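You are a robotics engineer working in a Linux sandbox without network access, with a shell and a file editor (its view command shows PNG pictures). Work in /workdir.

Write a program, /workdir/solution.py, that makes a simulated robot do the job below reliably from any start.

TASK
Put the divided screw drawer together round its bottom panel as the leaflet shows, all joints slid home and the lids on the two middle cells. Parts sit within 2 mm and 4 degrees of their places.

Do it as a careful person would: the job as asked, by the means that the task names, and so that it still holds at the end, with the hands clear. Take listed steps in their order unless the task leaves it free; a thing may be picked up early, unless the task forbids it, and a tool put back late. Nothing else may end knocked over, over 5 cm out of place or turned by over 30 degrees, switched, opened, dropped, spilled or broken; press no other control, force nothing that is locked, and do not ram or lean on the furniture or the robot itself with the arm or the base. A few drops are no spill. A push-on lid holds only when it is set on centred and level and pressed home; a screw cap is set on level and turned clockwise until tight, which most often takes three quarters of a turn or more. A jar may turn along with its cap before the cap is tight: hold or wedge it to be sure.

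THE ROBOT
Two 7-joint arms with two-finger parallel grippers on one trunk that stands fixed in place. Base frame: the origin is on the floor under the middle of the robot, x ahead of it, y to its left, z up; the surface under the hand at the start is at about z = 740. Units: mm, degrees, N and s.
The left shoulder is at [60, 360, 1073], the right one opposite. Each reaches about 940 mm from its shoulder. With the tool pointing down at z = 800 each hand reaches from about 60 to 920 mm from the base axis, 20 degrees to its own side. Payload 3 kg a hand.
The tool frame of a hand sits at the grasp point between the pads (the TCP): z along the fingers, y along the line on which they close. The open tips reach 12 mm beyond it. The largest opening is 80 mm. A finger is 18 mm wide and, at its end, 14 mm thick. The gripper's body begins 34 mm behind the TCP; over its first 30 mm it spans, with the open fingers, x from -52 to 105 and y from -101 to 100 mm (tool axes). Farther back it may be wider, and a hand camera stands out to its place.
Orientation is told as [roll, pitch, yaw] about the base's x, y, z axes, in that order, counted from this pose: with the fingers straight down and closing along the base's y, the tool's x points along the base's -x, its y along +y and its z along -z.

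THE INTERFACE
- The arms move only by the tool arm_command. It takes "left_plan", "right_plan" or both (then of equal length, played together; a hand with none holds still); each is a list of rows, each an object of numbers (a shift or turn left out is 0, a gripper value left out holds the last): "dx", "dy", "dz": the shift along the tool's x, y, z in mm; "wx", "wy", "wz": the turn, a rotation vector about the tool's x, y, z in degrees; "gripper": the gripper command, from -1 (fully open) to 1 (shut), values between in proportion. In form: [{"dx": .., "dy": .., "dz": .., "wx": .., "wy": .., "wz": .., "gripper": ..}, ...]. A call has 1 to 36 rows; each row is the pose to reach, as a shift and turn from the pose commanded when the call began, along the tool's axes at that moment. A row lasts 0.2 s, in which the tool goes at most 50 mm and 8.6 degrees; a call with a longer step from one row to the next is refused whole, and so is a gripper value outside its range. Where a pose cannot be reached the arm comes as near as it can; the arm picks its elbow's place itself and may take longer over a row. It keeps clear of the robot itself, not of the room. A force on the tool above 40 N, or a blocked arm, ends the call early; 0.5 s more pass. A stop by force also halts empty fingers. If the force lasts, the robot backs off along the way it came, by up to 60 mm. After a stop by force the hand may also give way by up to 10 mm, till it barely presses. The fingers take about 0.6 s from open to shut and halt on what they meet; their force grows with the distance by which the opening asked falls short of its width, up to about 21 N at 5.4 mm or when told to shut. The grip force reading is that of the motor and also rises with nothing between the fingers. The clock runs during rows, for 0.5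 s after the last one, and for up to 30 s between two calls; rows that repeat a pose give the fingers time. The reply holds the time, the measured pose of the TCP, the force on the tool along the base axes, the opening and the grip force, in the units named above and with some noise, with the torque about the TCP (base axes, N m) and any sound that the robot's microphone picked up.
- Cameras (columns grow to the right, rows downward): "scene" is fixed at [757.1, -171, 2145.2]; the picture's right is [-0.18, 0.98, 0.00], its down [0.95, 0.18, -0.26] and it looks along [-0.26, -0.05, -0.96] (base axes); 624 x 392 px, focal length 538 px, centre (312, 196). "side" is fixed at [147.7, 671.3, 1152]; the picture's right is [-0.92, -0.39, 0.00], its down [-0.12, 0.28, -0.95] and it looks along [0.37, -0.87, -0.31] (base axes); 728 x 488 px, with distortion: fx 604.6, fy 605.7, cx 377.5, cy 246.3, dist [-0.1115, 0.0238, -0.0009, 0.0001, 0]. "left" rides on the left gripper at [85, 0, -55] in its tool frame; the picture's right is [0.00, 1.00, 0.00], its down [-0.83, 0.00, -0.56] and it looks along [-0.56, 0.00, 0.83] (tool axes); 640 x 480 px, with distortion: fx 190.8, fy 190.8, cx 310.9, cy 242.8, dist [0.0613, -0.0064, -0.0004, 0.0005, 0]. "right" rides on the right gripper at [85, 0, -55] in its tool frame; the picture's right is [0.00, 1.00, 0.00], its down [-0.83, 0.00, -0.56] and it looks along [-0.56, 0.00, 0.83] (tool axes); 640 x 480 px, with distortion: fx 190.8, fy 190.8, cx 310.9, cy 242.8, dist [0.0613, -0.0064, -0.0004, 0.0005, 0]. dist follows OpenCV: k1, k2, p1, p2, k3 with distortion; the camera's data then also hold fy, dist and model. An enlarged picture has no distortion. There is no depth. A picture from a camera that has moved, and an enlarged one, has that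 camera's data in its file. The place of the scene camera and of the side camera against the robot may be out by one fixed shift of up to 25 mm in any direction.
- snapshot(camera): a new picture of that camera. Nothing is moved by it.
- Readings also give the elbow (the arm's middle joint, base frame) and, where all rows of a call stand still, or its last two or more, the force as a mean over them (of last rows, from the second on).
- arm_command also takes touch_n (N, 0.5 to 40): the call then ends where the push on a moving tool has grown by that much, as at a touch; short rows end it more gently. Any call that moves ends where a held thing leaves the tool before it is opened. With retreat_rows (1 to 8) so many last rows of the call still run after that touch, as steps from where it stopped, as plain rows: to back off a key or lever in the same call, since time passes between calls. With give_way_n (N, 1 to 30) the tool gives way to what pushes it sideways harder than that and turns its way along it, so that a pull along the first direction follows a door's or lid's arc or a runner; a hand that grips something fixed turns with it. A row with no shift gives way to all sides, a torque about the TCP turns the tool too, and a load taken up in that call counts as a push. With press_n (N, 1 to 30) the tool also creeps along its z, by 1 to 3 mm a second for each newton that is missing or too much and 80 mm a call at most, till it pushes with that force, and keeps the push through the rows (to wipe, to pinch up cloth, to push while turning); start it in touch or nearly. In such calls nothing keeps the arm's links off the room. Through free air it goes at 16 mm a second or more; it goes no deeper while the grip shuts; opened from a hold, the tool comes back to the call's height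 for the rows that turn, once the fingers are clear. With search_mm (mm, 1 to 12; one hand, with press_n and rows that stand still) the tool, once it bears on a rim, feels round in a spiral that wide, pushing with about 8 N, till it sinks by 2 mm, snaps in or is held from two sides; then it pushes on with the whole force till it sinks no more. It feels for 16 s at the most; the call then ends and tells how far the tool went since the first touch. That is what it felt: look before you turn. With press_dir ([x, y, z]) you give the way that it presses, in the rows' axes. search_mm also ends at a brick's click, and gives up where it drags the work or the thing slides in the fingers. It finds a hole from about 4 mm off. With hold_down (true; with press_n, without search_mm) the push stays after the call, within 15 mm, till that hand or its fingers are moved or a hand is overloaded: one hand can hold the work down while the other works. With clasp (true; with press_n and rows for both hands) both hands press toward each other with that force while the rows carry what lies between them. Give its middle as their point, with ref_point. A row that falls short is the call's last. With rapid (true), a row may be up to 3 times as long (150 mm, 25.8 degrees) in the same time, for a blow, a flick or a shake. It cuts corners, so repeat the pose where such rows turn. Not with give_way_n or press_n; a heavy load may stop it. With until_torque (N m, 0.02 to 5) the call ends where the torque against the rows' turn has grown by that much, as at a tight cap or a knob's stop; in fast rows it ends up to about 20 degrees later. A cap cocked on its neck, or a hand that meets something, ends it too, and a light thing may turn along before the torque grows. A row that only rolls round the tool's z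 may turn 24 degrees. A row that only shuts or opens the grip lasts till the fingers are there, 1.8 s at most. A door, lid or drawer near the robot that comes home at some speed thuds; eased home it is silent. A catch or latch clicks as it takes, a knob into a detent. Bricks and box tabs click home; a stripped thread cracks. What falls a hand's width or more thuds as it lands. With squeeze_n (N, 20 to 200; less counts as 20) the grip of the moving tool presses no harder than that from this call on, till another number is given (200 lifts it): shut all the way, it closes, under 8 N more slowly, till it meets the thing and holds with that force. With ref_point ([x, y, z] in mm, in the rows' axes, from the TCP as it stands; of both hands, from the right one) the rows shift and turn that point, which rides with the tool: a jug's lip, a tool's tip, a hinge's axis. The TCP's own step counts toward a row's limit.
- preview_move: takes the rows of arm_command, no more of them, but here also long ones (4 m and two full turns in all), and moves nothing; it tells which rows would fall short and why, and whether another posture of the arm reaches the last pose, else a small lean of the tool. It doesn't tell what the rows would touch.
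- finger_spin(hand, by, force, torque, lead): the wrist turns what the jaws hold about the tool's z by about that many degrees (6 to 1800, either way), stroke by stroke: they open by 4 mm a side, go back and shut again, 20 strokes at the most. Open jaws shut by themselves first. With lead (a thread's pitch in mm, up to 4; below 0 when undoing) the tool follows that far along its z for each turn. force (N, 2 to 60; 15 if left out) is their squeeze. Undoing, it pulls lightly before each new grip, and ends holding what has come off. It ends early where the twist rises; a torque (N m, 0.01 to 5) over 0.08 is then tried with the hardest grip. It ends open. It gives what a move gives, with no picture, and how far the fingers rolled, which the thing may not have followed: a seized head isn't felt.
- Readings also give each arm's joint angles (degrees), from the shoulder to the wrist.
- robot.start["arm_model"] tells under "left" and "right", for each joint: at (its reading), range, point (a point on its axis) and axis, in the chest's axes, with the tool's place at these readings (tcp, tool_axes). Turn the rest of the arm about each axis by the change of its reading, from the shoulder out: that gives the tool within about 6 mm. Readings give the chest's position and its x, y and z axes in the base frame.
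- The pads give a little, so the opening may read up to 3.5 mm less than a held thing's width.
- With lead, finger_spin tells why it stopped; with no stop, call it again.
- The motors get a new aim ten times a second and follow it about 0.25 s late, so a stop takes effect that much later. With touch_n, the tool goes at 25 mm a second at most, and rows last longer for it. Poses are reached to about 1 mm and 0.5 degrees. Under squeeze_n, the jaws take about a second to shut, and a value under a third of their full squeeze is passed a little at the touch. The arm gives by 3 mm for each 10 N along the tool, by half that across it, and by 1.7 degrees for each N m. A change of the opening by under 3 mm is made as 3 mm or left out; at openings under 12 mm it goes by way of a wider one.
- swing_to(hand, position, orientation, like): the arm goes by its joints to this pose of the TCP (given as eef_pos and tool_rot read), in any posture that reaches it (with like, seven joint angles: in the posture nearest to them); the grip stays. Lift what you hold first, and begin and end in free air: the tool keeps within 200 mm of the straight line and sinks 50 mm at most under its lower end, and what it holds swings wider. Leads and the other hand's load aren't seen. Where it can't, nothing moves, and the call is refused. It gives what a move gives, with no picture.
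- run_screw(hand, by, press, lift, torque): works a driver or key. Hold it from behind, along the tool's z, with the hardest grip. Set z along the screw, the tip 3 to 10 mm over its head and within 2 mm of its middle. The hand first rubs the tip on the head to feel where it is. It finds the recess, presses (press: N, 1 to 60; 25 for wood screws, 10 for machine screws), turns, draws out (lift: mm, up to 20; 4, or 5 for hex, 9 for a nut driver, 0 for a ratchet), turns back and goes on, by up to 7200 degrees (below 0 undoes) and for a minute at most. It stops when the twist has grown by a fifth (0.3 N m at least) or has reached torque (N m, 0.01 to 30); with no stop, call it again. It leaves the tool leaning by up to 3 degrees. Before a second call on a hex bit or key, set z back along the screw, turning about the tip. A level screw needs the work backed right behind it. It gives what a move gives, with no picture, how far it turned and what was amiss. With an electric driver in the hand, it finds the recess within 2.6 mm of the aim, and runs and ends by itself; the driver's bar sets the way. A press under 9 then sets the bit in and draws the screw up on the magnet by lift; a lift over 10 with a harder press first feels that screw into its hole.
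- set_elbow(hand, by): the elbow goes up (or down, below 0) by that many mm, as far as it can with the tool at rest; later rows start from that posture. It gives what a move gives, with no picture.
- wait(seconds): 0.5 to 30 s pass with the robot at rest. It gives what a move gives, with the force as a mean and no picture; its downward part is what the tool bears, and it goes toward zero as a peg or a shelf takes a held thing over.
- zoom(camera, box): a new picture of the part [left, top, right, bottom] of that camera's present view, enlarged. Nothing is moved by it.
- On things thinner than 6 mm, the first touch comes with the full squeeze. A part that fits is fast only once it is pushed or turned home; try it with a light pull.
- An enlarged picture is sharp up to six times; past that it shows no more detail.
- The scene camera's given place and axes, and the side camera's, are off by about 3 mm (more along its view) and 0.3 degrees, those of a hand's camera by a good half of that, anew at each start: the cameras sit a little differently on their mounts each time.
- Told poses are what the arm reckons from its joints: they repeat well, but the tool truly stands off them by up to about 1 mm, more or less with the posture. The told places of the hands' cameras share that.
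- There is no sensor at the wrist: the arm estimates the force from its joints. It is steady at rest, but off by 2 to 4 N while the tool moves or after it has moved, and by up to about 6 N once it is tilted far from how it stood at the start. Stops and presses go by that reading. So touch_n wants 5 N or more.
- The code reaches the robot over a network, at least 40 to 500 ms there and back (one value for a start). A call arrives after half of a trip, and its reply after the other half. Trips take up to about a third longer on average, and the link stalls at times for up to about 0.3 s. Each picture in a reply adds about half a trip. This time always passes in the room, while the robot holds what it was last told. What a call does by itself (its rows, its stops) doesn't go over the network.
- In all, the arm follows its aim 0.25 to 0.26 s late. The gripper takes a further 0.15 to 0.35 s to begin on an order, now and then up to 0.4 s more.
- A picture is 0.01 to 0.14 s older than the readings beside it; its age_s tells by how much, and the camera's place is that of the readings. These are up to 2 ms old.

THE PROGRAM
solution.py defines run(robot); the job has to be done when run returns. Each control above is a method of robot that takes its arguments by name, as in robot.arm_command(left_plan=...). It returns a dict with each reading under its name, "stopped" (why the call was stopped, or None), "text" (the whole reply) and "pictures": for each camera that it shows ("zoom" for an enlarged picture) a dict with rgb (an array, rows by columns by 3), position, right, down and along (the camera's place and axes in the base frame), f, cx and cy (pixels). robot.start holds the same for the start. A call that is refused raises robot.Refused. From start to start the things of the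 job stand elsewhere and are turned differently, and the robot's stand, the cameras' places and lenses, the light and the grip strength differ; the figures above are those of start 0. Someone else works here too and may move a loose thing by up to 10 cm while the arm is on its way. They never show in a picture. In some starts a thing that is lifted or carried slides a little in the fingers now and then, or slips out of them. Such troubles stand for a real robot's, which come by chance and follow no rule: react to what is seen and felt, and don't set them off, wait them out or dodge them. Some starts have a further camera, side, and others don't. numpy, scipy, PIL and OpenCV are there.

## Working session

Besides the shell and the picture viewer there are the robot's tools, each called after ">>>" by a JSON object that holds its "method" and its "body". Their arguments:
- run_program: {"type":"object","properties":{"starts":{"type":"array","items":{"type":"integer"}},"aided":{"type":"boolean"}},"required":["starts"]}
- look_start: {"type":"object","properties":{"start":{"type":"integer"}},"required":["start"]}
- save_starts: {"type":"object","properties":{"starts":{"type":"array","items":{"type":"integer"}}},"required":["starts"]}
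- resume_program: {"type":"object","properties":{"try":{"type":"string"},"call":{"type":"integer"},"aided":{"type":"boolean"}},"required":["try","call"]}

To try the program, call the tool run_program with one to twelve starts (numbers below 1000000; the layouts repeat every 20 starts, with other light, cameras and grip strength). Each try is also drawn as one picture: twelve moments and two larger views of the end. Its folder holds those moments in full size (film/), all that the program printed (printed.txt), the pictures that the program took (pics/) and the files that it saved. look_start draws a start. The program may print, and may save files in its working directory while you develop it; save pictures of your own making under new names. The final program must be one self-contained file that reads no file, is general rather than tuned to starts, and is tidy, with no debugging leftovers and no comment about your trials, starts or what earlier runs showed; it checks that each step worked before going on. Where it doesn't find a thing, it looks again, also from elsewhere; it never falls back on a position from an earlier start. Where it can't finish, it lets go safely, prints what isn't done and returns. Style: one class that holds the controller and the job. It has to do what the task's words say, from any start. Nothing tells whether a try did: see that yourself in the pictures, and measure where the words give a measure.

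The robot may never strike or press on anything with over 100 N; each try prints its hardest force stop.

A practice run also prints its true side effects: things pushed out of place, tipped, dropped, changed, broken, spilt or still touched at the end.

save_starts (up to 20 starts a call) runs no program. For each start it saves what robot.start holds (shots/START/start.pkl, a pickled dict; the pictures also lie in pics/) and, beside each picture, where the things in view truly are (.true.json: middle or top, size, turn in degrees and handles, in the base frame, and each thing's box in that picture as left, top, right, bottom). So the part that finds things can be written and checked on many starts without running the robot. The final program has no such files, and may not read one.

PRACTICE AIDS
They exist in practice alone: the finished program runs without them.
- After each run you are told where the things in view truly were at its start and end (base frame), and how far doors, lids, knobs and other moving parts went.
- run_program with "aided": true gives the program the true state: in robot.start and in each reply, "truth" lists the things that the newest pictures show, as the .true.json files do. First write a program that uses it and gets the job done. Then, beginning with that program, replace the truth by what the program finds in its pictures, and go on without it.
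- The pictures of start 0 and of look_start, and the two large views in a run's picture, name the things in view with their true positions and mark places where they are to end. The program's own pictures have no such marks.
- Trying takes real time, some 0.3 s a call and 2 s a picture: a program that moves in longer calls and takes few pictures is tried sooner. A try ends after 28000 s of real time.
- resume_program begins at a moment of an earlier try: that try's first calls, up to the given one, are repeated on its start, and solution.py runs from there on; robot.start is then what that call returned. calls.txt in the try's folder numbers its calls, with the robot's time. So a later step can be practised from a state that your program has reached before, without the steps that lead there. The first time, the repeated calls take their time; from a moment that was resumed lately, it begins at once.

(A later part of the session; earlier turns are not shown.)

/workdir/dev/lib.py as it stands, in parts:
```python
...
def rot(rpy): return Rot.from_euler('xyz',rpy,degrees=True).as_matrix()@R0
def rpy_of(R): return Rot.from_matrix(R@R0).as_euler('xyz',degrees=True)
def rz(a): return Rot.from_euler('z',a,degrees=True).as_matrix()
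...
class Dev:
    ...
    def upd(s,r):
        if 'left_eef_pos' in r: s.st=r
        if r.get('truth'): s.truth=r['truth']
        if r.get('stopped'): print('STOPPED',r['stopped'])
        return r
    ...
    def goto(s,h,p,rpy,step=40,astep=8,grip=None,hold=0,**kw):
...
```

View /workdir/pics/a.png

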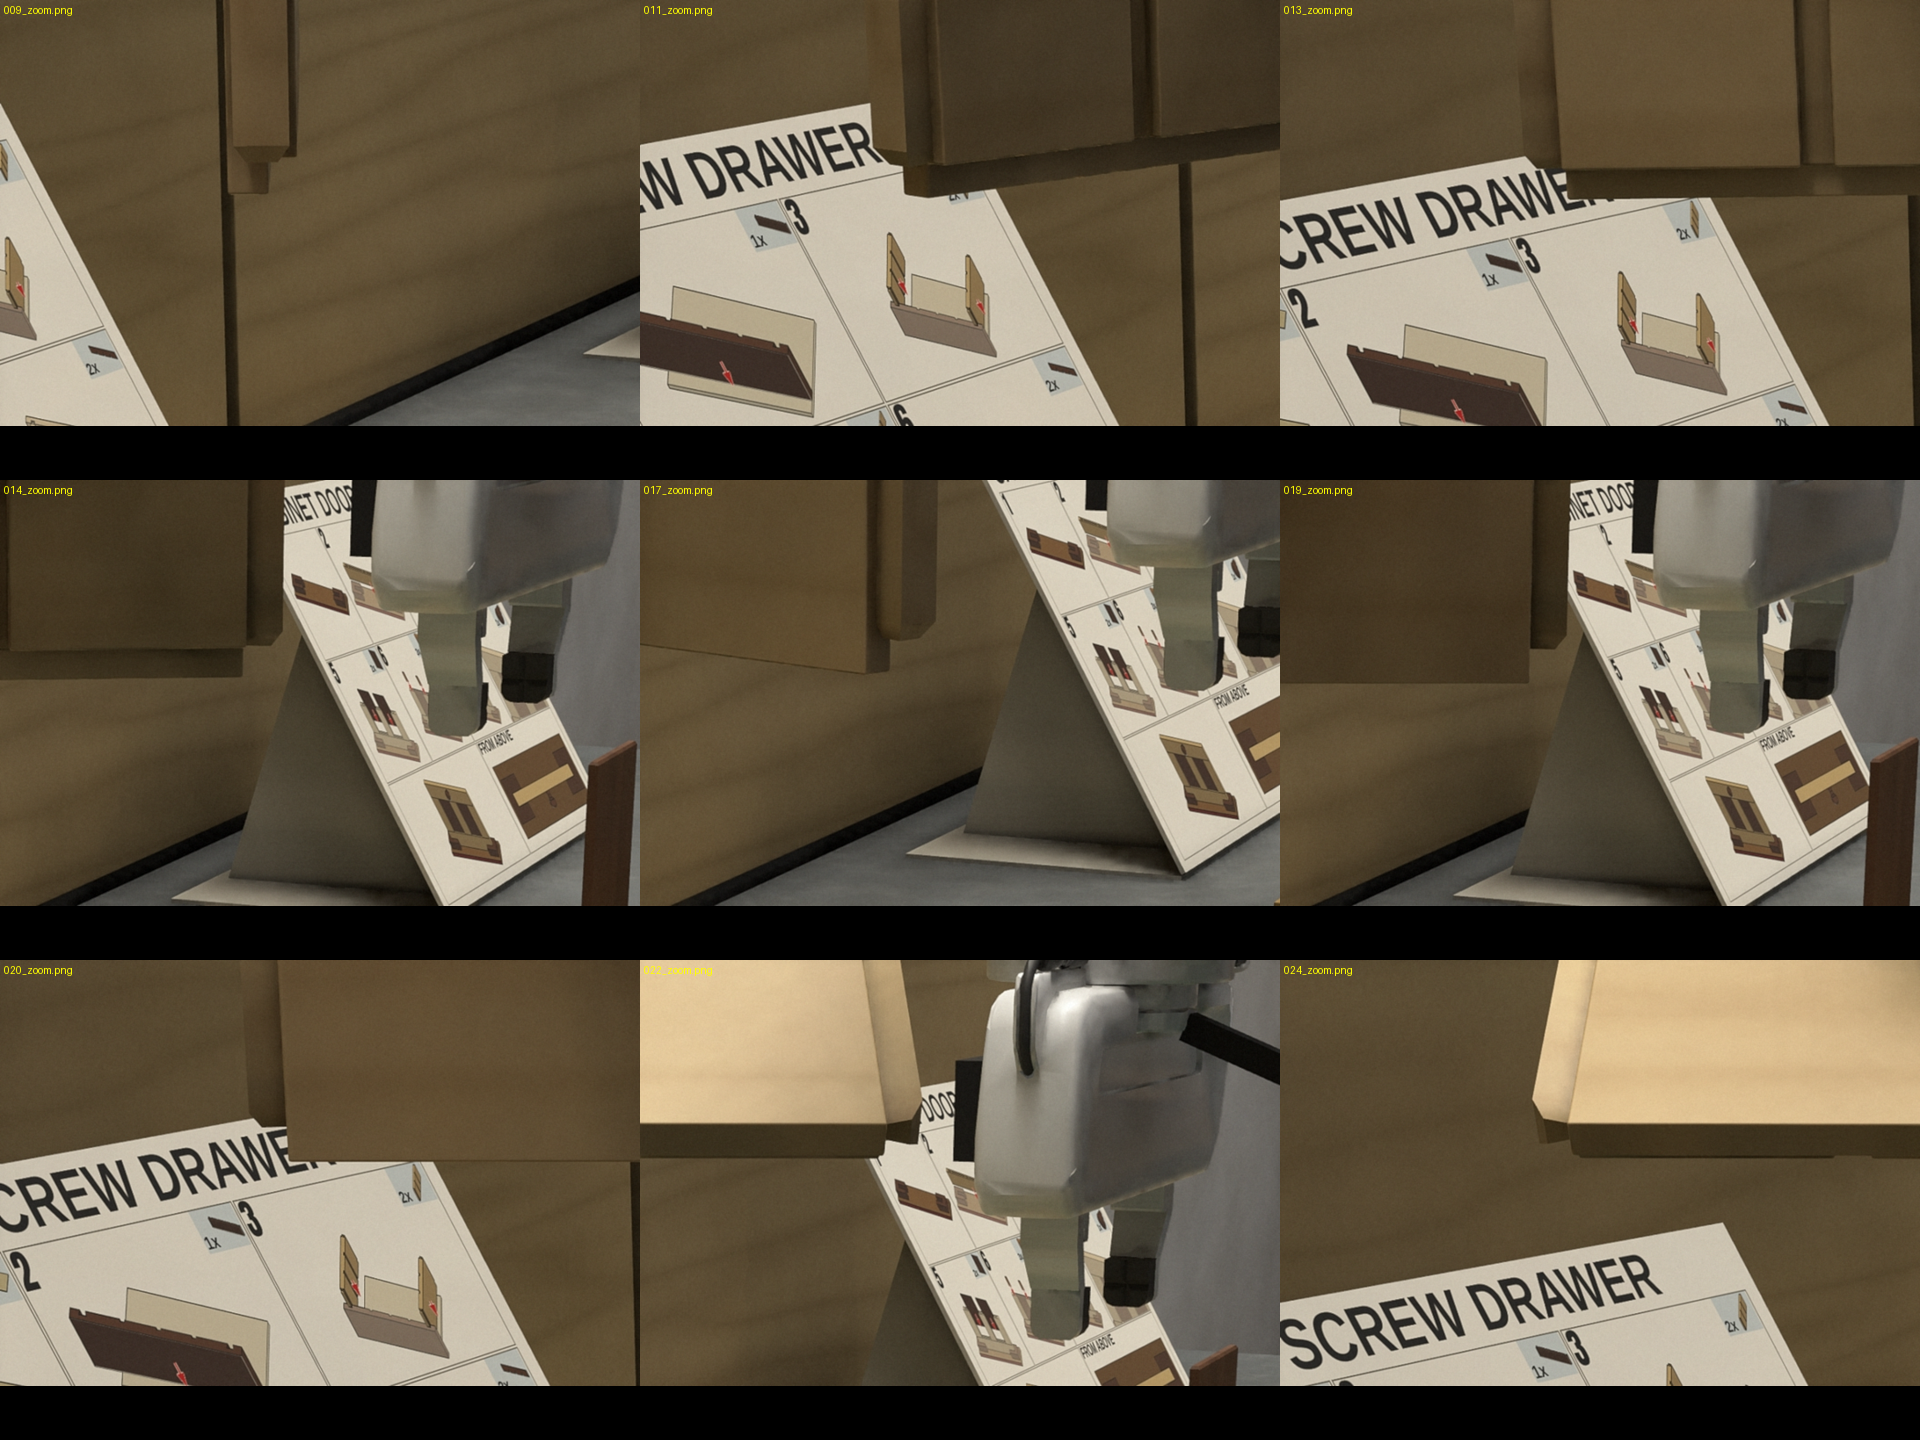

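View /workdir/pics/b.png

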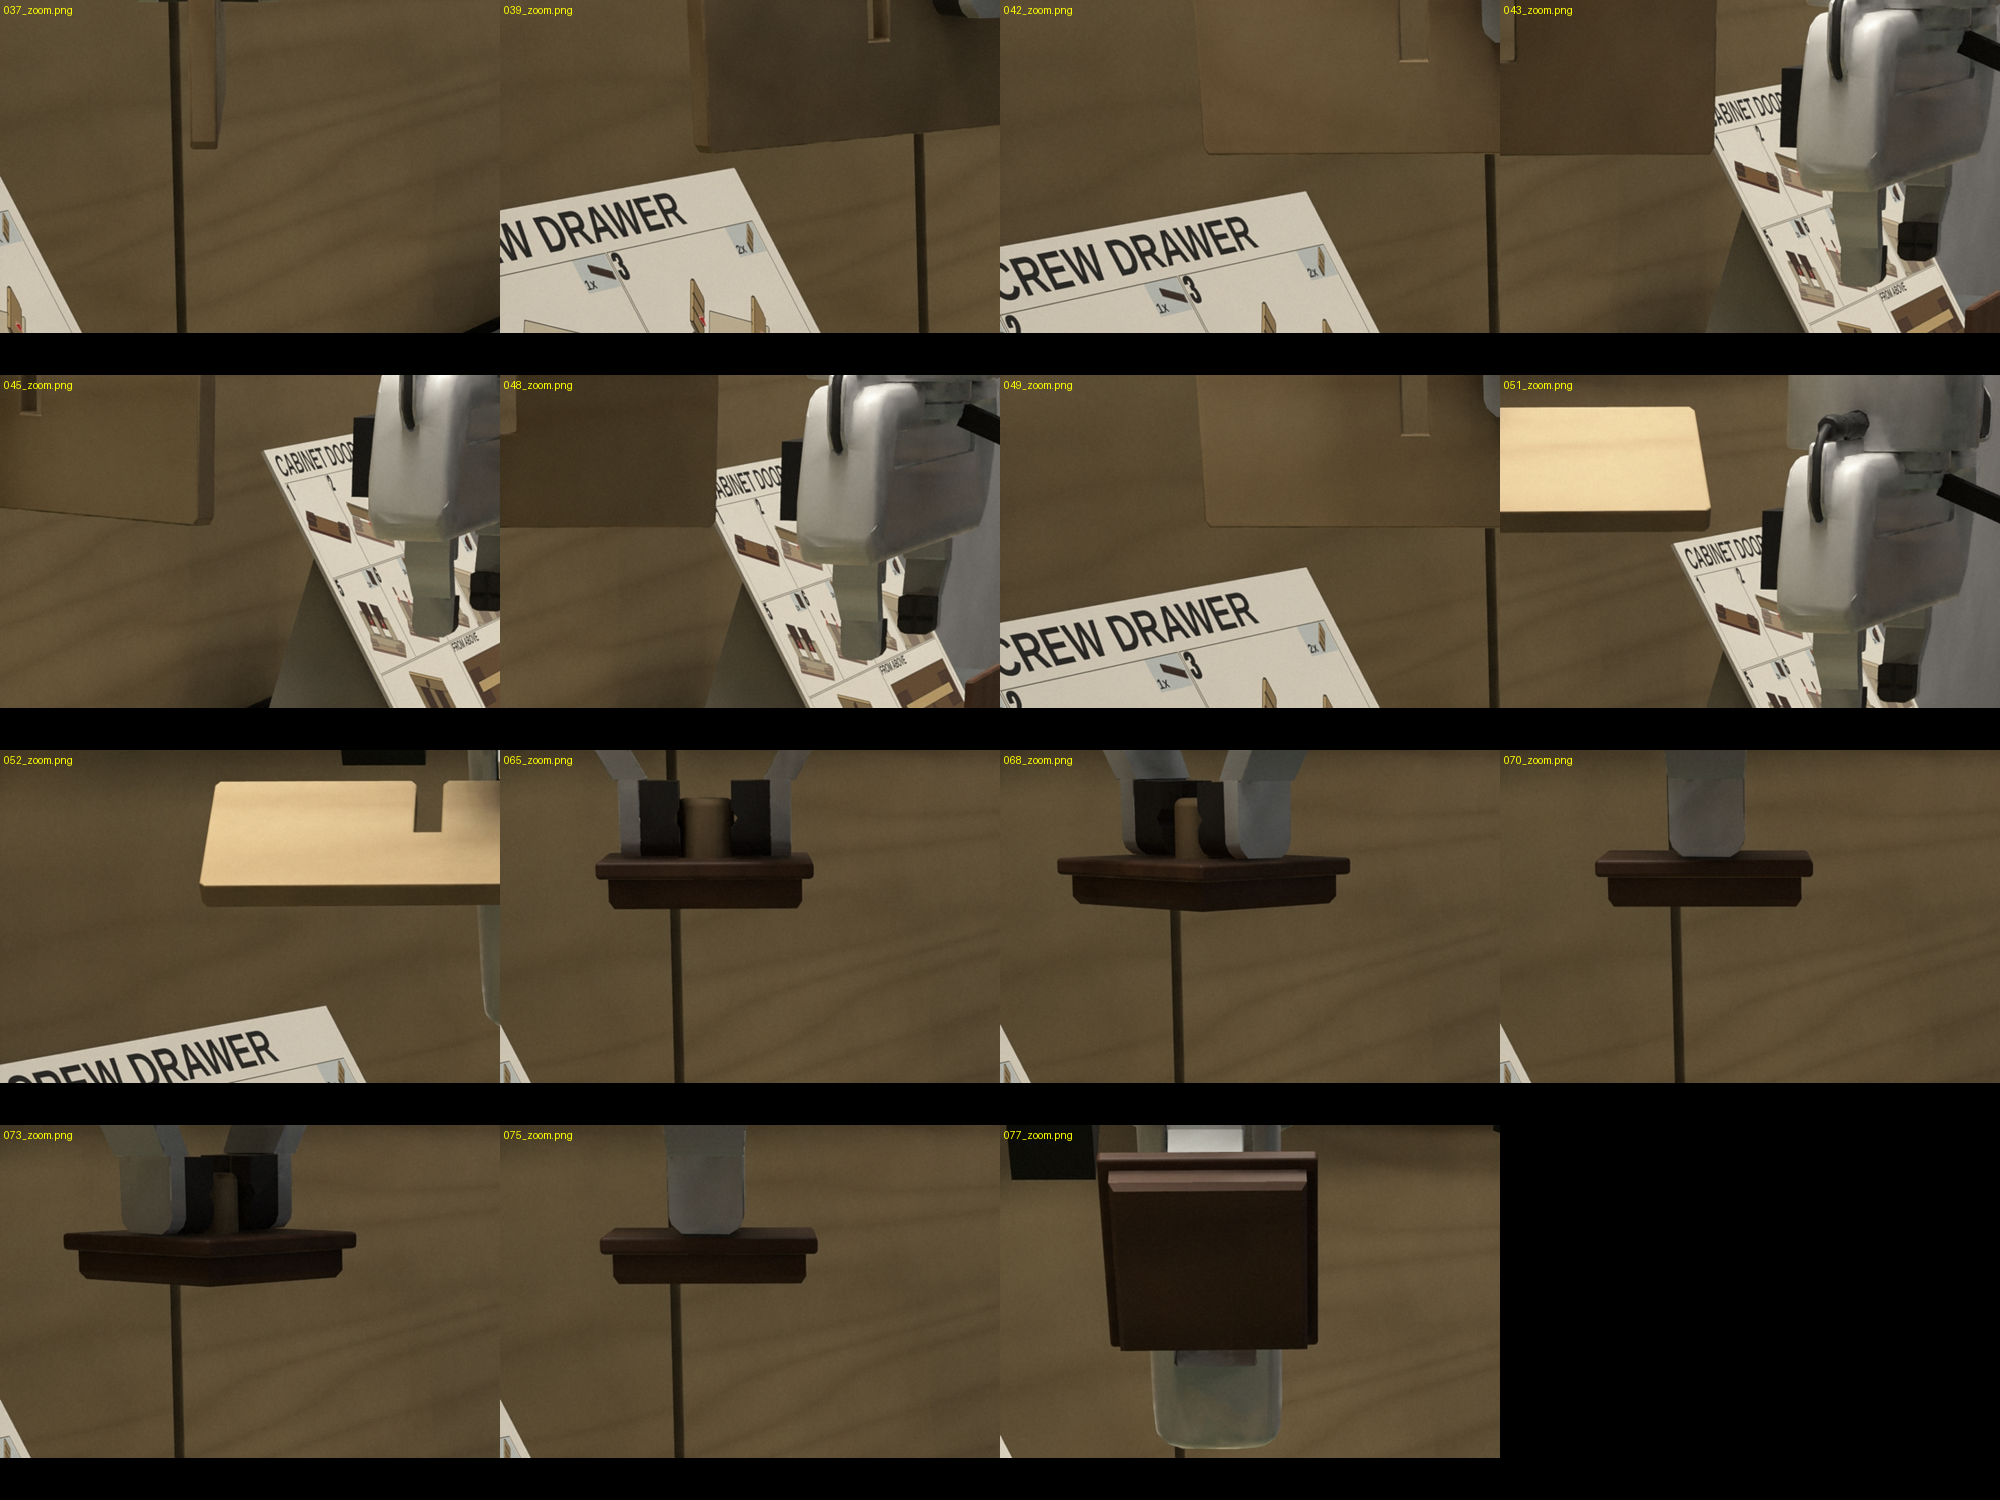

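```bash
cd /workdir; cat > solution.py <<'EOF'
import sys,time; sys.path.insert(0,'/workdir/dev')
from lib import *
np.set_printoptions(precision=2,suppress=True,linewidth=200)
def run(robot):
    d=Dev(robot)
    def meas(h): return np.array(d.st[h+'_eef_pos']),rot(d.st[h+'_tool_rot'])
    def err(h,p,R):
        pm,Rm=meas(h); return np.r_[pm-p,Rot.from_matrix(Rm@R.T).as_rotvec(degrees=True)]
    def rel(h,e,n=1,hold=0,**kw):
        pm,Rm=meas(h); v=np.r_[Rm.T@e[:3],Rm.T@e[3:]]
        rows=[dict(zip(('dx','dy','dz','wx','wy','wz'),map(float,v*min(i,n)/n))) for i in range(1,n+1+hold)]
        r=d.upd(robot.arm_command(**{h+'_plan':rows},**kw))
        p0,R0_=d.pose[h]; d.pose[h]=(p0+R0_@v[:3],R0_@Rot.from_rotvec(v[3:],degrees=True).as_matrix())
    for h,o,park in (('right','left',[400,550,1000]),('left','right',[400,-550,1000])):
        d.goto(o,park,[0,0,0])
        for p,yaw in (([520,-130,900],-8),([560,-100,900],-98)):
            p=np.array(p,float); R=rot([0,0,yaw]); print('====',h,p,yaw)
            d.goto(h,p+[0,0,60],[0,0,yaw]); print('arrive',err(h,p+[0,0,60],R))
            d.goto(h,p,[0,0,yaw],step=20); print('down',err(h,p,R))
            for k in range(2):
                d.upd(robot.wait(seconds=.5)); print('wait',err(h,p,R))
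            for k in range(4):
                rel(h,-err(h,p,R)); print('servo',err(h,p,R))
            for k in range(4):
                rel(h,np.array([0,0,-3,0,0,0.]),2); p=p-[0,0,3]; print('step',err(h,p,R),d.st[h+'_contact_force'])
            for k in range(2):
                rel(h,np.array([0,0,-20,0,0,0.]),5,touch_n=6); p=p-[0,0,20]; print('touch',err(h,p,R),d.st[h+'_contact_force'])
            for k in range(4):
                rel(h,np.array([0,0.3,0,0,0,0.]),1); p=p+[0,0.3,0]; print('y',err(h,p,R))
            for k in range(4):
                rel(h,np.array([0,-0.3,0,0,0,0.]),1); p=p+[0,-0.3,0]; print('-y',err(h,p,R))
            for k in range(3):
                rel(h,np.array([0,0,0,0,0,0.2]),1); R=rz(.2)@R; print('yaw',err(h,p,R))
            for k in range(3):
                rel(h,np.array([0,0,0,0,0,-0.2]),1); R=rz(-.2)@R; print('-yaw',err(h,p,R))
            d.goto(h,p+[0,0,100],[0,0,0])
    d.goto('left',[400,550,1000],[0,0,0])
    for hh in ('right',):
        p0,Ra=d.pose[hh]; sh=np.array([60,360 if hh=='left' else -360,0])
        for z in (760,810,900,960):
            ds=np.arange(700,880,10)
            u=np.array([.7,.714,0])
            rows=[dict(zip(('dx','dy','dz'),map(float,Ra.T@(sh+u*k+[0,0,z]-p0)))) for k in ds]
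            r=robot.preview_move(**{hh+'_plan':rows}); print(hh,z,r['text'])
EOF
```

```text
(no output)
```

>>> {"method": "run_program", "body": {"starts": [0,1,2], "aided": true}}

```text
start 0: the program ran to its end; ended at 134 s after 123 calls; force stops 0; side effects: none; picture: runs/007_start0/film.png
truly, at the start (base frame, mm): drawer bottom panel middle [503.0, -127.0, 743.0], turned 172.0 degrees; walnut drawer front middle [558.0, -474.0, 784.0], turned -106.0 degrees; drawer back middle [614.0, -490.0, 784.0], turned 74.0 degrees; dovetailed drawer side middle [499.0, 104.0, 784.0], turned 109.0 degrees; long divider middle [447.0, -443.0, 771.0], turned -106.0 degrees; walnut cell lid middle [317.0, -98.0, 752.0], turned 159.0 degrees; dovetailed drawer side middle [554.0, 123.0, 784.0], turned 109.0 degrees; long divider middle [502.0, -459.0, 771.0], turned -106.0 degrees; walnut cell lid middle [347.0, -522.0, 752.0], turned 3.0 degrees; short divider middle [334.0, 48.0, 771.0], turned -71.0 degrees; short divider middle [389.0, 67.0, 771.0], turned -71.0 degrees; short divider middle [444.0, 86.0, 771.0], turned -71.0 degrees; screw drawer leaflet middle [800.0, -253.0, 873.0], turned -91.0 degrees; five-slot stand middle [444.0, 86.0, 752.0], turned -71.0 degrees; four-slot stand middle [530.0, -466.0, 752.0], turned -106.0 degrees
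truly, at the end (base frame, mm): drawer bottom panel middle [503.0, -127.0, 743.0], turned 172.0 degrees; walnut drawer front middle [558.0, -474.0, 784.0], turned -106.0 degrees; drawer back middle [614.0, -490.0, 784.0], turned 74.0 degrees; dovetailed drawer side middle [499.0, 104.0, 784.0], turned 109.0 degrees; long divider middle [447.0, -443.0, 771.0], turned -106.0 degrees; walnut cell lid middle [317.0, -98.0, 752.0], turned 159.0 degrees; dovetailed drawer side middle [554.0, 123.0, 784.0], turned 109.0 degrees; long divider middle [502.0, -459.0, 771.0], turned -106.0 degrees; walnut cell lid middle [347.0, -522.0, 752.0], turned 3.0 degrees; short divider middle [334.0, 48.0, 771.0], turned -71.0 degrees; short divider middle [389.0, 67.0, 771.0], turned -71.0 degrees; short divider middle [444.0, 86.0, 771.0], turned -71.0 degrees; hold-down arm middle [414.0, 598.0, 768.0], turned -90.0 degrees; hold-down arm middle [342.0, 598.0, 768.0], turned -90.0 degrees; stop block middle [486.0, 635.0, 760.0], turned -90.0 degrees; clamp board middle [450.0, 605.0, 747.0], turned -90.0 degrees
7 -0.47 -0.  ]
-y [-0.1  -0.2   0.2  -0.27 -0.47 -0.  ]
-y [-0.1   0.1   0.2  -0.27 -0.47 -0.  ]
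-y [-0.1   0.4   0.2  -0.27 -0.47 -0.  ]
-y [-0.1   0.7   0.2  -0.27 -0.47 -0.  ]
yaw [ 0.1  -0.5   0.4  -0.27 -0.47  0.2 ]
yaw [ 0.1  -0.4   0.3  -0.26 -0.47 -0.  ]
yaw [ 0.1  -0.5   0.3  -0.26 -0.47 -0.2 ]
-yaw [ 0.1  -0.4   0.3  -0.26 -0.47  0.1 ]
-yaw [ 0.1  -0.4   0.3  -0.27 -0.47  0.2 ]
-yaw [ 0.1  -0.5   0.3  -0.27 -0.47  0.4 ]
==== left [ 560. -100.  900.] -98
arrive [ 0.2   0.1  -0.6  -0.13 -0.18 -0.1 ]
down [ 0.3  -0.1  -0.1  -0.23 -0.17  0.2 ]
wait [ 0.3   0.2   0.1  -0.23 -0.17  0.2 ]
wait [ 0.3   0.2   0.1  -0.23 -0.17  0.2 ]
servo [-0.4  -0.2  -0.4   0.3  -0.04 -0.4 ]
servo [ 0.2   0.6   0.4  -0.16  0.32  0.2 ]
servo [ 0.1  -1.   -0.4  -0.13 -0.18  0.1 ]
servo [ 0.1   0.2  -0.5   0.4  -0.06  0.1 ]
step [-0.1   0.2   0.5   0.3  -0.04  0.1 ] [-0.3, -0.1, 1.9]
step [-0.2  -0.1   0.2   0.3  -0.04  0.1 ] [-0.5, -0.7, 0.2]
step [ 0.    0.1   0.2   0.3  -0.04  0.1 ] [-0.6, -0.9, 1.5]
step [-0.1   1.1  -0.1   0.3  -0.04  0.1 ] [-1.4, 0.0, 1.6]
touch [-0.1   0.5  -0.3   0.3  -0.04  0.2 ] [-0.5, -0.1, 1.7]
touch [ 0.1   0.5   0.4   0.3  -0.04  0.1 ] [0.1, -0.6, 1.0]
y [ 0.1   0.3   0.5   0.3  -0.04  0.1 ]
y [ 0.1   0.    0.5   0.3  -0.04  0.1 ]
y [-0.2   0.6   0.4   0.3  -0.04  0.2 ]
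y [-0.2   0.3   0.3   0.3  -0.04  0.1 ]
-y [-0.2   0.6   0.3   0.3  -0.04  0.1 ]
-y [-0.2   0.9   0.3   0.3  -0.04  0.1 ]
-y [ 0.    0.4   0.3   0.3  -0.04  0.1 ]
-y [ 0.1   0.7   0.3   0.3  -0.04  0.1 ]
yaw [ 0.1   0.7   0.3   0.3  -0.04 -0.1 ]
yaw [ 0.1   0.7   0.3   0.3  -0.04 -0.3 ]
yaw [ 0.    0.7   0.3   0.3  -0.04  0.1 ]
-yaw [ 0.1   0.7   0.4   0.3  -0.04  0.2 ]
-yaw [ 0.1   0.7   0.4   0.3  -0.04 -0.1 ]
-yaw [ 0.1   0.7   0.3   0.3  -0.04  0.1 ]
right 760 right hand would fall short: row 12, 13, 14, 15, 16, 17, 18 (row 12: the arm is stretched; short by 10.0 mm and 0.0 degrees; no clear posture reaches the last pose from here)
right 810 right hand would fall short: row 12, 13, 14, 15, 16, 17, 18 (row 12: the arm is stretched; short by 5.0 mm and 0.0 degrees; no clear posture reaches the last pose from here)
right 900 right hand would fall short: row 12, 13, 14, 15, 16, 17, 18 (row 12: the arm is stretched; short by 3.0 mm and 0.0 degrees; no clear posture reaches the last pose from here)
right 960 right hand would fall short: row 12, 13, 14, 15, 16, 17, 18 (row 12: the arm is stretched; short by 9.0 mm and 0.0 degrees; no clear posture reaches the last pose from here)

start 1: the program ran to its end; ended at 146 s after 123 calls; force stops 0; side effects: none; picture: runs/007_start1/film.png
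truly, at the start (base frame, mm): drawer bottom panel middle [577.0, -205.0, 743.0], turned 127.0 degrees; walnut drawer front middle [561.0, -596.0, 784.0], turned -102.0 degrees; drawer back middle [618.0, -608.0, 784.0], turned 78.0 degrees; dovetailed drawer side middle [528.0, 79.0, 784.0], turned 89.0 degrees; long divider middle [448.0, -572.0, 771.0], turned -102.0 degrees; walnut cell lid middle [376.0, -195.0, 752.0], turned 13.0 degrees; dovetailed drawer side middle [586.0, 79.0, 784.0], turned 89.0 degrees; long divider middle [504.0, -584.0, 771.0], turned -102.0 degrees; walnut cell lid middle [456.0, -393.0, 752.0], turned -35.0 degrees; short divider middle [354.0, 82.0, 771.0], turned -91.0 degrees; short divider middle [412.0, 81.0, 771.0], turned -91.0 degrees; short divider middle [470.0, 80.0, 771.0], turned -91.0 degrees; four-slot stand middle [533.0, -590.0, 752.0], turned -102.0 degrees; five-slot stand middle [470.0, 80.0, 752.0], turned -91.0 degrees; screw drawer leaflet middle [866.0, -161.0, 873.0], turned -93.0 degrees; backer insert middle [608.0, 605.0, 760.0], turned -86.0 degrees
truly, at the end (base frame, mm): drawer bottom panel middle [577.0, -205.0, 743.0], turned 127.0 degrees; walnut drawer front middle [561.0, -596.0, 784.0], turned -102.0 degrees; drawer back middle [618.0, -608.0, 784.0], turned 78.0 degrees; dovetailed drawer side middle [528.0, 79.0, 784.0], turned 89.0 degrees; long divider middle [448.0, -572.0, 771.0], turned -102.0 degrees; walnut cell lid middle [376.0, -195.0, 752.0], turned 13.0 degrees; dovetailed drawer side middle [586.0, 79.0, 784.0], turned 89.0 degrees; long divider middle [504.0, -584.0, 771.0], turned -102.0 degrees; walnut cell lid middle [456.0, -393.0, 752.0], turned -35.0 degrees;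 short divider middle [354.0, 82.0, 771.0], turned -91.0 degrees; short divider middle [412.0, 81.0, 771.0], turned -91.0 degrees; short divider middle [470.0, 80.0, 771.0], turned -91.0 degrees; hold-down arm middle [392.0, 598.0, 768.0], turned -90.0 degrees; hold-down arm middle [464.0, 598.0, 768.0], turned -90.0 degrees; clamp board middle [500.0, 605.0, 747.0], turned -90.0 degrees; four-slot stand middle [533.0, -590.0, 752.0], turned -102.0 degrees
18 -0.13  0.  ]
-y [-0.3   0.6  -0.9   0.18 -0.13  0.  ]
-y [ 0.1  -0.5  -1.    0.18 -0.13  0.  ]
-y [ 0.2  -0.2  -0.9   0.18 -0.13  0.  ]
-y [ 0.2   0.1  -0.9   0.18 -0.13  0.  ]
yaw [ 0.2   0.1  -0.9   0.18 -0.13 -0.2 ]
yaw [ 0.2   0.1  -0.9   0.19 -0.13  0.1 ]
yaw [ 0.2   0.1  -0.9   0.19 -0.13 -0.1 ]
-yaw [ 0.2   0.1  -0.9   0.19 -0.13  0.1 ]
-yaw [ 0.2   0.1  -0.9   0.18 -0.13  0.3 ]
-yaw [ 0.2   0.2  -0.9   0.18 -0.13  0.  ]
==== left [ 560. -100.  900.] -98
arrive [ 0.3   0.2   0.3   0.06 -0.31 -0.1 ]
down [ 0.2  -0.3   0.6   0.06 -0.31  0.1 ]
wait [ 0.3  -0.1   0.8  -0.04 -0.3   0.1 ]
wait [ 0.3  -0.1   0.7  -0.04 -0.3   0.1 ]
servo [ 0.6   0.    0.   -0.14  0.42  0.1 ]
servo [-0.3   0.3   0.    0.23  0.17 -0.4 ]
servo [-0.5   0.2   0.2  -0.04 -0.3   0.1 ]
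servo [ 0.1  -0.5  -0.1  -0.04 -0.3   0.1 ]
step [ 0.1  -0.2  -0.7   0.06 -0.31  0.1 ] [-0.2, 1.2, -0.1]
step [ 0.4  -0.3  -0.2  -0.04 -0.3   0.1 ] [-0.5, 1.5, 1.1]
step [ 0.4   0.   -0.5  -0.04 -0.3   0.1 ] [-1.6, 1.0, 0.0]
step [ 0.5  -0.3   0.   -0.04 -0.3   0.1 ] [-0.7, 0.7, -0.1]
touch [ 0.2  -0.2  -0.8  -0.04 -0.3   0.1 ] [-0.9, -0.4, 1.6]
touch [-0.3  -0.3   0.   -0.04 -0.3   0.1 ] [-1.5, 0.1, 0.1]
y [-0.4  -0.7  -0.3  -0.04 -0.3   0.1 ]
y [ 0.    0.1  -0.2  -0.04 -0.3   0.1 ]
y [-0.1  -0.3  -0.2  -0.04 -0.3   0.1 ]
y [-0.1  -0.6  -0.2  -0.04 -0.3   0.1 ]
-y [-0.1  -0.3  -0.2  -0.04 -0.3   0.1 ]
-y [-0.1   0.   -0.2  -0.04 -0.3   0.1 ]
-y [-0.1   0.3  -0.2  -0.04 -0.3   0.1 ]
-y [-0.6  -0.3  -0.3   0.06 -0.31  0.1 ]
yaw [-0.5  -0.3  -0.3  -0.04 -0.3  -0.1 ]
yaw [-0.6  -0.3  -0.3  -0.04 -0.3   0.2 ]
yaw [-0.5  -0.3  -0.2  -0.04 -0.3  -0.  ]
-yaw [-0.5  -0.3  -0.3  -0.04 -0.3   0.2 ]
-yaw [-0.5  -0.3  -0.3  -0.04 -0.3   0.4 ]
-yaw [-0.4  -0.2  -0.3  -0.04 -0.3   0.1 ]
right 760 right hand would fall short: row 12, 13, 14, 15, 16, 17, 18 (row 12: the arm is stretched; short by 11.0 mm and 0.0 degrees; no clear posture reaches the last pose from here)
right 810 right hand would fall short: row 12, 13, 14, 15, 16, 17, 18 (row 12: the arm is stretched; short by 5.0 mm and 0.0 degrees; no clear posture reaches the last pose from here)
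right 900 right hand would fall short: row 12, 13, 14, 15, 16, 17, 18 (row 12: the arm is stretched; short by 3.0 mm and 0.0 degrees; no clear posture reaches the last pose from here)
right 960 right hand would fall short: row 12, 13, 14, 15, 16, 17, 18 (row 12: the arm is stretched; short by 9.0 mm and 0.0 degrees; no clear posture reaches the last pose from here)

start 2: the program ran to its end; ended at 129 s after 123 calls; force stops 0; side effects: none; picture: runs/007_start2/film.png
truly, at the start (base frame, mm): drawer bottom panel middle [545.0, -296.0, 743.0], turned -161.0 degrees; walnut drawer front middle [489.0, -483.0, 784.0], turned -87.0 degrees; drawer back middle [547.0, -480.0, 784.0], turned 93.0 degrees; dovetailed drawer side middle [579.0, 124.0, 784.0], turned 76.0 degrees; long divider middle [373.0, -489.0, 771.0], turned -87.0 degrees; walnut cell lid middle [606.0, -124.0, 752.0], turned -74.0 degrees; dovetailed drawer side middle [635.0, 111.0, 784.0], turned 76.0 degrees; long divider middle [431.0, -486.0, 771.0], turned -87.0 degrees; walnut cell lid middle [291.0, -531.0, 752.0], turned -124.0 degrees; short divider middle [410.0, 165.0, 771.0], turned -104.0 degrees; short divider middle [466.0, 151.0, 771.0], turned -104.0 degrees; short divider middle [523.0, 138.0, 771.0], turned -104.0 degrees; five-slot stand middle [523.0, 138.0, 752.0], turned -104.0 degrees; screw drawer leaflet middle [812.0, -146.0, 873.0], turned -93.0 degrees; four-slot stand middle [460.0, -484.0, 752.0], turned -87.0 degrees
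truly, at the end (base frame, mm): drawer bottom panel middle [545.0, -296.0, 743.0], turned -161.0 degrees; walnut drawer front middle [489.0, -483.0, 784.0], turned -87.0 degrees; drawer back middle [547.0, -480.0, 784.0], turned 93.0 degrees; dovetailed drawer side middle [579.0, 124.0, 784.0], turned 76.0 degrees; long divider middle [373.0, -489.0, 771.0], turned -87.0 degrees; walnut cell lid middle [606.0, -124.0, 752.0], turned -74.0 degrees; dovetailed drawer side middle [635.0, 111.0, 784.0], turned 76.0 degrees; long divider middle [431.0, -486.0, 771.0], turned -87.0 degrees; walnut cell lid middle [291.0, -531.0, 752.0], turned -124.0 degrees; short divider middle [410.0, 165.0, 771.0], turned -104.0 degrees; short divider middle [466.0, 151.0, 771.0], turned -104.0 degrees; short divider middle [523.0, 138.0, 771.0], turned -104.0 degrees; hold-down arm middle [414.0, 649.0, 768.0], turned -90.0 degrees; hold-down arm middle [342.0, 649.0, 768.0], turned -90.0 degrees; four-slot stand middle [460.0, -484.0, 752.0], turned -87.0 degrees; clamp board middle [450.0, 655.0, 747.0], turned -90.0 degrees
11 -0.2 ]
-y [ 0.   -0.2  -0.4   0.08 -0.11 -0.2 ]
-y [ 0.    0.1  -0.4   0.08 -0.11 -0.2 ]
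-y [-0.4  -0.3  -0.2   0.08 -0.11 -0.2 ]
-y [-0.4   0.1  -0.3   0.08 -0.11 -0.2 ]
yaw [-0.4   0.   -0.3   0.09 -0.11 -0.4 ]
yaw [-0.4   0.1  -0.3   0.09 -0.11 -0.1 ]
yaw [-0.4   0.   -0.2   0.09 -0.11 -0.3 ]
-yaw [-0.4   0.1  -0.3   0.09 -0.11 -0.1 ]
-yaw [-0.4   0.   -0.2   0.09 -0.11 -0.4 ]
-yaw [-0.4   0.1  -0.3   0.08 -0.11 -0.2 ]
==== left [ 560. -100.  900.] -98
arrive [ 0.2   0.2  -0.6   0.1  -0.01 -0.2 ]
down [-0.7  -0.4   0.4   0.1  -0.01 -0.1 ]
wait [-0.5   0.1   0.4   0.1  -0.01 -0.1 ]
wait [-0.5   0.1   0.4   0.1  -0.01 -0.1 ]
servo [ 0.3  -0.5  -0.6   0.1  -0.01 -0.1 ]
servo [ 0.4   0.9   0.5   0.1  -0.01 -0.1 ]
servo [-0.4   0.1  -0.7  -0.36  0.35  0.4 ]
servo [ 0.4  -0.5   0.6  -0.25 -0.37 -0.1 ]
step [ 0.2  -0.7   0.7  -0.16 -0.38 -0.1 ] [-2.2, -1.3, -0.3]
step [ 0.   -0.6  -0.1  -0.16 -0.38 -0.1 ] [-0.7, -2.3, -0.2]
step [ 0.   -0.7   0.5  -0.25 -0.37 -0.1 ] [-0.7, -1.1, 0.0]
step [ 0.2  -0.6   0.8  -0.25 -0.37 -0.1 ] [-1.4, -0.7, -0.1]
touch [ 0.8  -0.4   0.7  -0.16 -0.38 -0.1 ] [-1.7, -0.8, 0.1]
touch [-0.2   0.2   0.5  -0.16 -0.38 -0.1 ] [-1.5, -1.0, 0.9]
y [-0.2   0.    0.6  -0.16 -0.38 -0.1 ]
y [-0.2  -0.3   0.6  -0.16 -0.38 -0.1 ]
y [ 0.4  -0.1   0.4  -0.16 -0.38 -0.1 ]
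y [ 0.4  -0.5   0.5  -0.16 -0.38 -0.1 ]
-y [ 0.4  -0.2   0.5  -0.16 -0.38 -0.1 ]
-y [ 0.4   0.2   0.5  -0.16 -0.38 -0.1 ]
-y [-0.2  -0.1   0.7  -0.16 -0.38 -0.1 ]
-y [-0.1   0.3   0.7  -0.16 -0.38 -0.1 ]
yaw [-0.1   0.3   0.7  -0.15 -0.38 -0.3 ]
yaw [-0.1   0.3   0.6  -0.15 -0.38  0.  ]
yaw [-0.1   0.3   0.8  -0.15 -0.38 -0.2 ]
-yaw [-0.1   0.2   0.7  -0.15 -0.38  0.  ]
-yaw [-0.1   0.2   0.8  -0.15 -0.38 -0.3 ]
-yaw [-0.1   0.3   0.7  -0.16 -0.38 -0.1 ]
right 760 right hand would fall short: row 12, 13, 14, 15, 16, 17, 18 (row 12: the arm is stretched; short by 11.0 mm and 0.0 degrees; no clear posture reaches the last pose from here)
right 810 right hand would fall short: row 12, 13, 14, 15, 16, 17, 18 (row 12: the arm is stretched; short by 5.0 mm and 0.0 degrees; no clear posture reaches the last pose from here)
right 900 right hand would fall short: row 12, 13, 14, 15, 16, 17, 18 (row 12: the arm is stretched; short by 4.0 mm and 0.0 degrees; no clear posture reaches the last pose from here)
right 960 right hand would fall short: row 12, 13, 14, 15, 16, 17, 18 (row 12: the arm is stretched; short by 9.0 mm and 0.0 degrees; no clear posture reaches the last pose from here)
```

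```bash
cd /workdir; ls -la --time-style=full-iso runs/00[789]*/{solution.py,printed.txt}; cat runs/007_start0/printed.txt
```

```text
-rw-r--r-- 1 agent agent 5974 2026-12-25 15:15:46.481994146 +0000 runs/007_start0/printed.txt
-rw-r--r-- 1 agent agent 2568 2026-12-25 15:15:11.049641439 +0000 runs/007_start0/solution.py
-rw-r--r-- 1 agent agent 6050 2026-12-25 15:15:47.005994146 +0000 runs/007_start1/printed.txt
-rw-r--r-- 1 agent agent 2568 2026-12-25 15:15:11.194350223 +0000 runs/007_start1/solution.py
-rw-r--r-- 1 agent agent 6043 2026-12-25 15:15:45.133994146 +0000 runs/007_start2/printed.txt
-rw-r--r-- 1 agent agent 2568 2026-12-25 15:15:10.345086959 +0000 runs/007_start2/solution.py
==== right [ 520. -130.  900.] -8
arrive [-0.8  -0.3  -0.4  -0.03 -0.2  -0.3 ]
down [-0.5  -0.3  -0.2   0.08 -0.11 -0.2 ]
wait [-0.5  -0.3  -0.2   0.18 -0.13 -0.2 ]
wait [-0.5  -0.2  -0.2   0.18 -0.13 -0.2 ]
servo [-0.2  -0.4  -0.3  -0.28  0.14  0.2 ]
servo [ 1.2   1.    0.   -0.28  0.14  0.2 ]
servo [-0.6  -0.6   0.1   0.35 -0.35 -0.4 ]
servo [ 0.3  -0.2   0.1   0.24  0.27  0.1 ]
step [ 0.5  -0.3   0.7   0.23  0.17  0.2 ] [-1.1, -1.6, 1.7]
step [ 0.2  -0.3   0.1   0.23  0.17  0.2 ] [0.8, 0.6, 1.4]
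step [ 0.5  -0.5   0.7   0.23  0.17  0.2 ] [-0.6, -0.3, 2.0]
step [ 0.4   0.2  -0.2   0.23  0.17  0.2 ] [1.5, 1.5, 0.8]
touch [0.5  0.   0.1  0.24 0.27 0.1 ] [-0.7, 0.3, 1.8]
touch [0.5  0.   0.1  0.23 0.17 0.2 ] [1.1, 1.4, 0.3]
y [ 0.5  -0.3   0.2   0.23  0.17  0.2 ]
y [ 0.5  -0.6   0.1   0.23  0.17  0.2 ]
y [0.2  0.1  0.1  0.23 0.17 0.2 ]
y [ 0.2  -0.3   0.1   0.23  0.17  0.2 ]
-y [ 0.2  -0.    0.1   0.23  0.17  0.2 ]
-y [0.2  0.3  0.1  0.23 0.17 0.2 ]
-y [ 0.5  -0.4  -0.1   0.23  0.17  0.1 ]
-y [0.5  0.   0.   0.23 0.17 0.2 ]
yaw [ 0.5  -0.1  -0.1   0.23  0.17 -0.  ]
yaw [ 0.5  -0.1  -0.1   0.22  0.17  0.3 ]
yaw [ 0.5   0.   -0.1   0.22  0.17  0.1 ]
-yaw [ 0.5  -0.1  -0.1   0.22  0.17  0.3 ]
-yaw [ 0.5   0.   -0.1   0.22  0.17  0.5 ]
-yaw [ 0.5  -0.1  -0.1   0.23  0.17  0.1 ]
==== right [ 560. -100.  900.] -98
arrive [-0.3  -0.4  -0.5   0.01  0.1  -0.2 ]
down [ 0.4  -0.2  -0.3   0.01  0.1  -0.1 ]
wait [ 0.   -0.4  -0.4   0.01  0.1  -0.1 ]
wait [ 0.   -0.4  -0.4   0.01  0.1  -0.1 ]
servo [ 0.   -0.4  -0.4   0.01  0.1  -0.1 ]
servo [-0.4   0.9   1.2   0.06 -0.31  0.3 ]
servo [-0.1  -0.3  -0.7   0.03  0.2  -0.2 ]
servo [ 0.7  -0.1  -0.5   0.01  0.1  -0.1 ]
step [ 0.8  -0.2   0.4   0.01  0.1  -0.1 ] [0.0, -2.6, 1.5]
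step [ 0.8  -0.1   0.4   0.01  0.1  -0.2 ] [0.1, -0.6, 1.9]
step [ 0.8  -0.2  -0.3   0.01  0.1  -0.1 ] [0.1, 0.8, 2.5]
step [ 0.8  -0.1   0.2   0.01  0.1  -0.1 ] [0.1, -0.8, 1.8]
touch [ 0.6   0.5   0.1   0.01  0.1  -0.1 ] [-1.4, -0.2, 2.0]
touch [ 0.4   0.2   0.2   0.01  0.1  -0.1 ] [-0.4, -0.2, 1.1]
y [ 0.3   0.    0.3   0.01  0.1  -0.1 ]
y [ 0.4  -0.3   0.2   0.01  0.1  -0.1 ]
y [ 0.4  -0.6   0.2   0.01  0.1  -0.1 ]
y [ 0.3   0.2   0.3   0.01  0.1  -0.1 ]
-y [ 0.3   0.5   0.2   0.01  0.1  -0.1 ]
-y [ 0.5  -0.4   0.2   0.01  0.1  -0.1 ]
-y [ 0.5   0.    0.3   0.01  0.1  -0.1 ]
-y [ 0.4   0.3   0.2   0.01  0.1  -0.1 ]
yaw [0.5  0.2  0.2  0.01 0.1  0.2 ]
yaw [0.5  0.3  0.3  0.01 0.1  0.  ]
yaw [0.4  0.3  0.1  0.01 0.1  0.3 ]
-yaw [0.5  0.3  0.3  0.01 0.1  0.  ]
-yaw [0.5  0.2  0.2  0.01 0.1  0.2 ]
-yaw [0.5  0.2  0.2  0.01 0.1  0.4 ]
==== left [ 520. -130.  900.] -8
arrive [-0.2  -0.3  -0.4   0.44  0.24 -0.  ]
down [-0.1  -0.5  -0.4   0.11  0.09 -0.1 ]
wait [-0.1  -0.3  -0.1   0.11  0.09 -0.  ]
wait [-0.1  -0.3  -0.1   0.21  0.07 -0.  ]
servo [ 0.6   0.2  -0.3  -0.3   0.04 -0.1 ]
servo [-0.2   0.   -0.2   0.11  0.09 -0.  ]
servo [-0.4   0.1   0.6   0.11  0.09 -0.  ]
servo [-0.4   0.3  -0.4  -0.27 -0.47 -0.  ]
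step [ 0.    0.2   0.2  -0.27 -0.47 -0.  ] [0.3, 0.1, 2.1]
step [ 0.2   0.3  -0.8  -0.27 -0.47 -0.  ] [-0.1, -0.1, 1.1]
step [ 0.2   0.2   0.1  -0.27 -0.47 -0.  ] [0.4, 0.6, 1.2]
step [ 0.3   0.2  -0.5  -0.27 -0.47 -0.  ] [0.4, -0.9, 1.5]
touch [ 0.6   0.2  -0.4  -0.27 -0.47 -0.1 ] [-0.2, 0.4, 2.0]
touch [ 0.3  -0.2   0.1  -0.27 -0.47 -0.1 ] [0.6, -1.1, 0.6]
y [ 0.    0.5   0.2  -0.27 -0.47 -0.  ]
y [-0.1   0.1   0.2  -0.27 -0.47 -0.  ]
y [-0.1  -0.2   0.2  -0.27 -0.47 -0.  ]
y [-0.1  -0.5   0.2  -0.27 -0.47 -0.  ]
-y [-0.1  -0.2   0.2  -0.27 -0.47 -0.  ]
-y [-0.1   0.1   0.2  -0.27 -0.47 -0.  ]
-y [-0.1   0.4   0.2  -0.27 -0.47 -0.  ]
-y [-0.1   0.7   0.2  -0.27 -0.47 -0.  ]
yaw [ 0.1  -0.5   0.4  -0.27 -0.47  0.2 ]
yaw [ 0.1  -0.4   0.3  -0.26 -0.47 -0.  ]
yaw [ 0.1  -0.5   0.3  -0.26 -0.47 -0.2 ]
-yaw [ 0.1  -0.4   0.3  -0.26 -0.47  0.1 ]
-yaw [ 0.1  -0.4   0.3  -0.27 -0.47  0.2 ]
-yaw [ 0.1  -0.5   0.3  -0.27 -0.47  0.4 ]
==== left [ 560. -100.  900.] -98
arrive [ 0.2   0.1  -0.6  -0.13 -0.18 -0.1 ]
down [ 0.3  -0.1  -0.1  -0.23 -0.17  0.2 ]
wait [ 0.3   0.2   0.1  -0.23 -0.17  0.2 ]
wait [ 0.3   0.2   0.1  -0.23 -0.17  0.2 ]
servo [-0.4  -0.2  -0.4   0.3  -0.04 -0.4 ]
servo [ 0.2   0.6   0.4  -0.16  0.32  0.2 ]
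servo [ 0.1  -1.   -0.4  -0.13 -0.18  0.1 ]
servo [ 0.1   0.2  -0.5   0.4  -0.06  0.1 ]
step [-0.1   0.2   0.5   0.3  -0.04  0.1 ] [-0.3, -0.1, 1.9]
step [-0.2  -0.1   0.2   0.3  -0.04  0.1 ] [-0.5, -0.7, 0.2]
step [ 0.    0.1   0.2   0.3  -0.04  0.1 ] [-0.6, -0.9, 1.5]
step [-0.1   1.1  -0.1   0.3  -0.04  0.1 ] [-1.4, 0.0, 1.6]
touch [-0.1   0.5  -0.3   0.3  -0.04  0.2 ] [-0.5, -0.1, 1.7]
touch [ 0.1   0.5   0.4   0.3  -0.04  0.1 ] [0.1, -0.6, 1.0]
y [ 0.1   0.3   0.5   0.3  -0.04  0.1 ]
y [ 0.1   0.    0.5   0.3  -0.04  0.1 ]
y [-0.2   0.6   0.4   0.3  -0.04  0.2 ]
y [-0.2   0.3   0.3   0.3  -0.04  0.1 ]
-y [-0.2   0.6   0.3   0.3  -0.04  0.1 ]
-y [-0.2   0.9   0.3   0.3  -0.04  0.1 ]
-y [ 0.    0.4   0.3   0.3  -0.04  0.1 ]
-y [ 0.1   0.7   0.3   0.3  -0.04  0.1 ]
yaw [ 0.1   0.7   0.3   0.3  -0.04 -0.1 ]
yaw [ 0.1   0.7   0.3   0.3  -0.04 -0.3 ]
yaw [ 0.    0.7   0.3   0.3  -0.04  0.1 ]
-yaw [ 0.1   0.7   0.4   0.3  -0.04  0.2 ]
-yaw [ 0.1   0.7   0.4   0.3  -0.04 -0.1 ]
-yaw [ 0.1   0.7   0.3   0.3  -0.04  0.1 ]
right 760 right hand would fall short: row 12, 13, 14, 15, 16, 17, 18 (row 12: the arm is stretched; short by 10.0 mm and 0.0 degrees; no clear posture reaches the last pose from here)
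right 810 right hand would fall short: row 12, 13, 14, 15, 16, 17, 18 (row 12: the arm is stretched; short by 5.0 mm and 0.0 degrees; no clear posture reaches the last pose from here)
right 900 right hand would fall short: row 12, 13, 14, 15, 16, 17, 18 (row 12: the arm is stretched; short by 3.0 mm and 0.0 degrees; no clear posture reaches the last pose from here)
right 960 right hand would fall short: row 12, 13, 14, 15, 16, 17, 18 (row 12: the arm is stretched; short by 9.0 mm and 0.0 degrees; no clear posture reaches the last pose from here)
```

```bash
cd /workdir; cat > solution.py <<'EOF'
import sys,time; sys.path.insert(0,'/workdir/dev')
from lib import *
def run(robot):
    d=Dev(robot); log=[]
    h='right'
    d.goto('left',[400,550,1000],[0,0,0])
    d.goto(h,[520,-130,900],[0,0,-30],hold=2)
    cum=np.zeros(6)
    def rel(v,tag,n=1,hold=0,**kw):
        v=np.array(v,float)
        rows=[dict(zip(('dx','dy','dz','wx','wy','wz'),map(float,v*min(i,n)/n))) for i in range(1,n+1+hold)]
        r=d.upd(robot.arm_command(**{h+'_plan':rows},**kw))
        p0,R0_=d.pose[h]; d.pose[h]=(p0+R0_@v[:3],R0_@Rot.from_rotvec(v[3:],degrees=True).as_matrix())
        log.append(dict(tag=tag,cmd=np.r_[d.pose[h][0],rpy_of(d.pose[h][1])],meas=np.r_[r[h+'_eef_pos'],r[h+'_tool_rot']],q=r[h+'_joint angles'],F=r[h+'_contact_force']))
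    for ax in range(6):
        st=np.zeros(6); st[ax]=.2 if ax<3 else .1
        for sg,n in ((1,20),(-1,30),(1,10)):
            for k in range(n): rel(st*sg,ax)
    for k in range(15):
        rel([0,0,5,0,0,0],6); rel([0,0,-5,0,0,0],6)
    for k in range(15):
        rel([0,0,0,0,0,3],7); rel([0,0,0,0,0,-3],7)
    for k in range(10):
        rel([0,0,5,0,0,0],8,n=2,press_n=5) if 0 else rel([0,0,5,0,0,0],8,n=2,give_way_n=3); rel([0,0,-5,0,0,0],8,n=2,give_way_n=3)
    pickle.dump(log,open('log.pkl','wb'))
EOF
```

```text
(no output)
```

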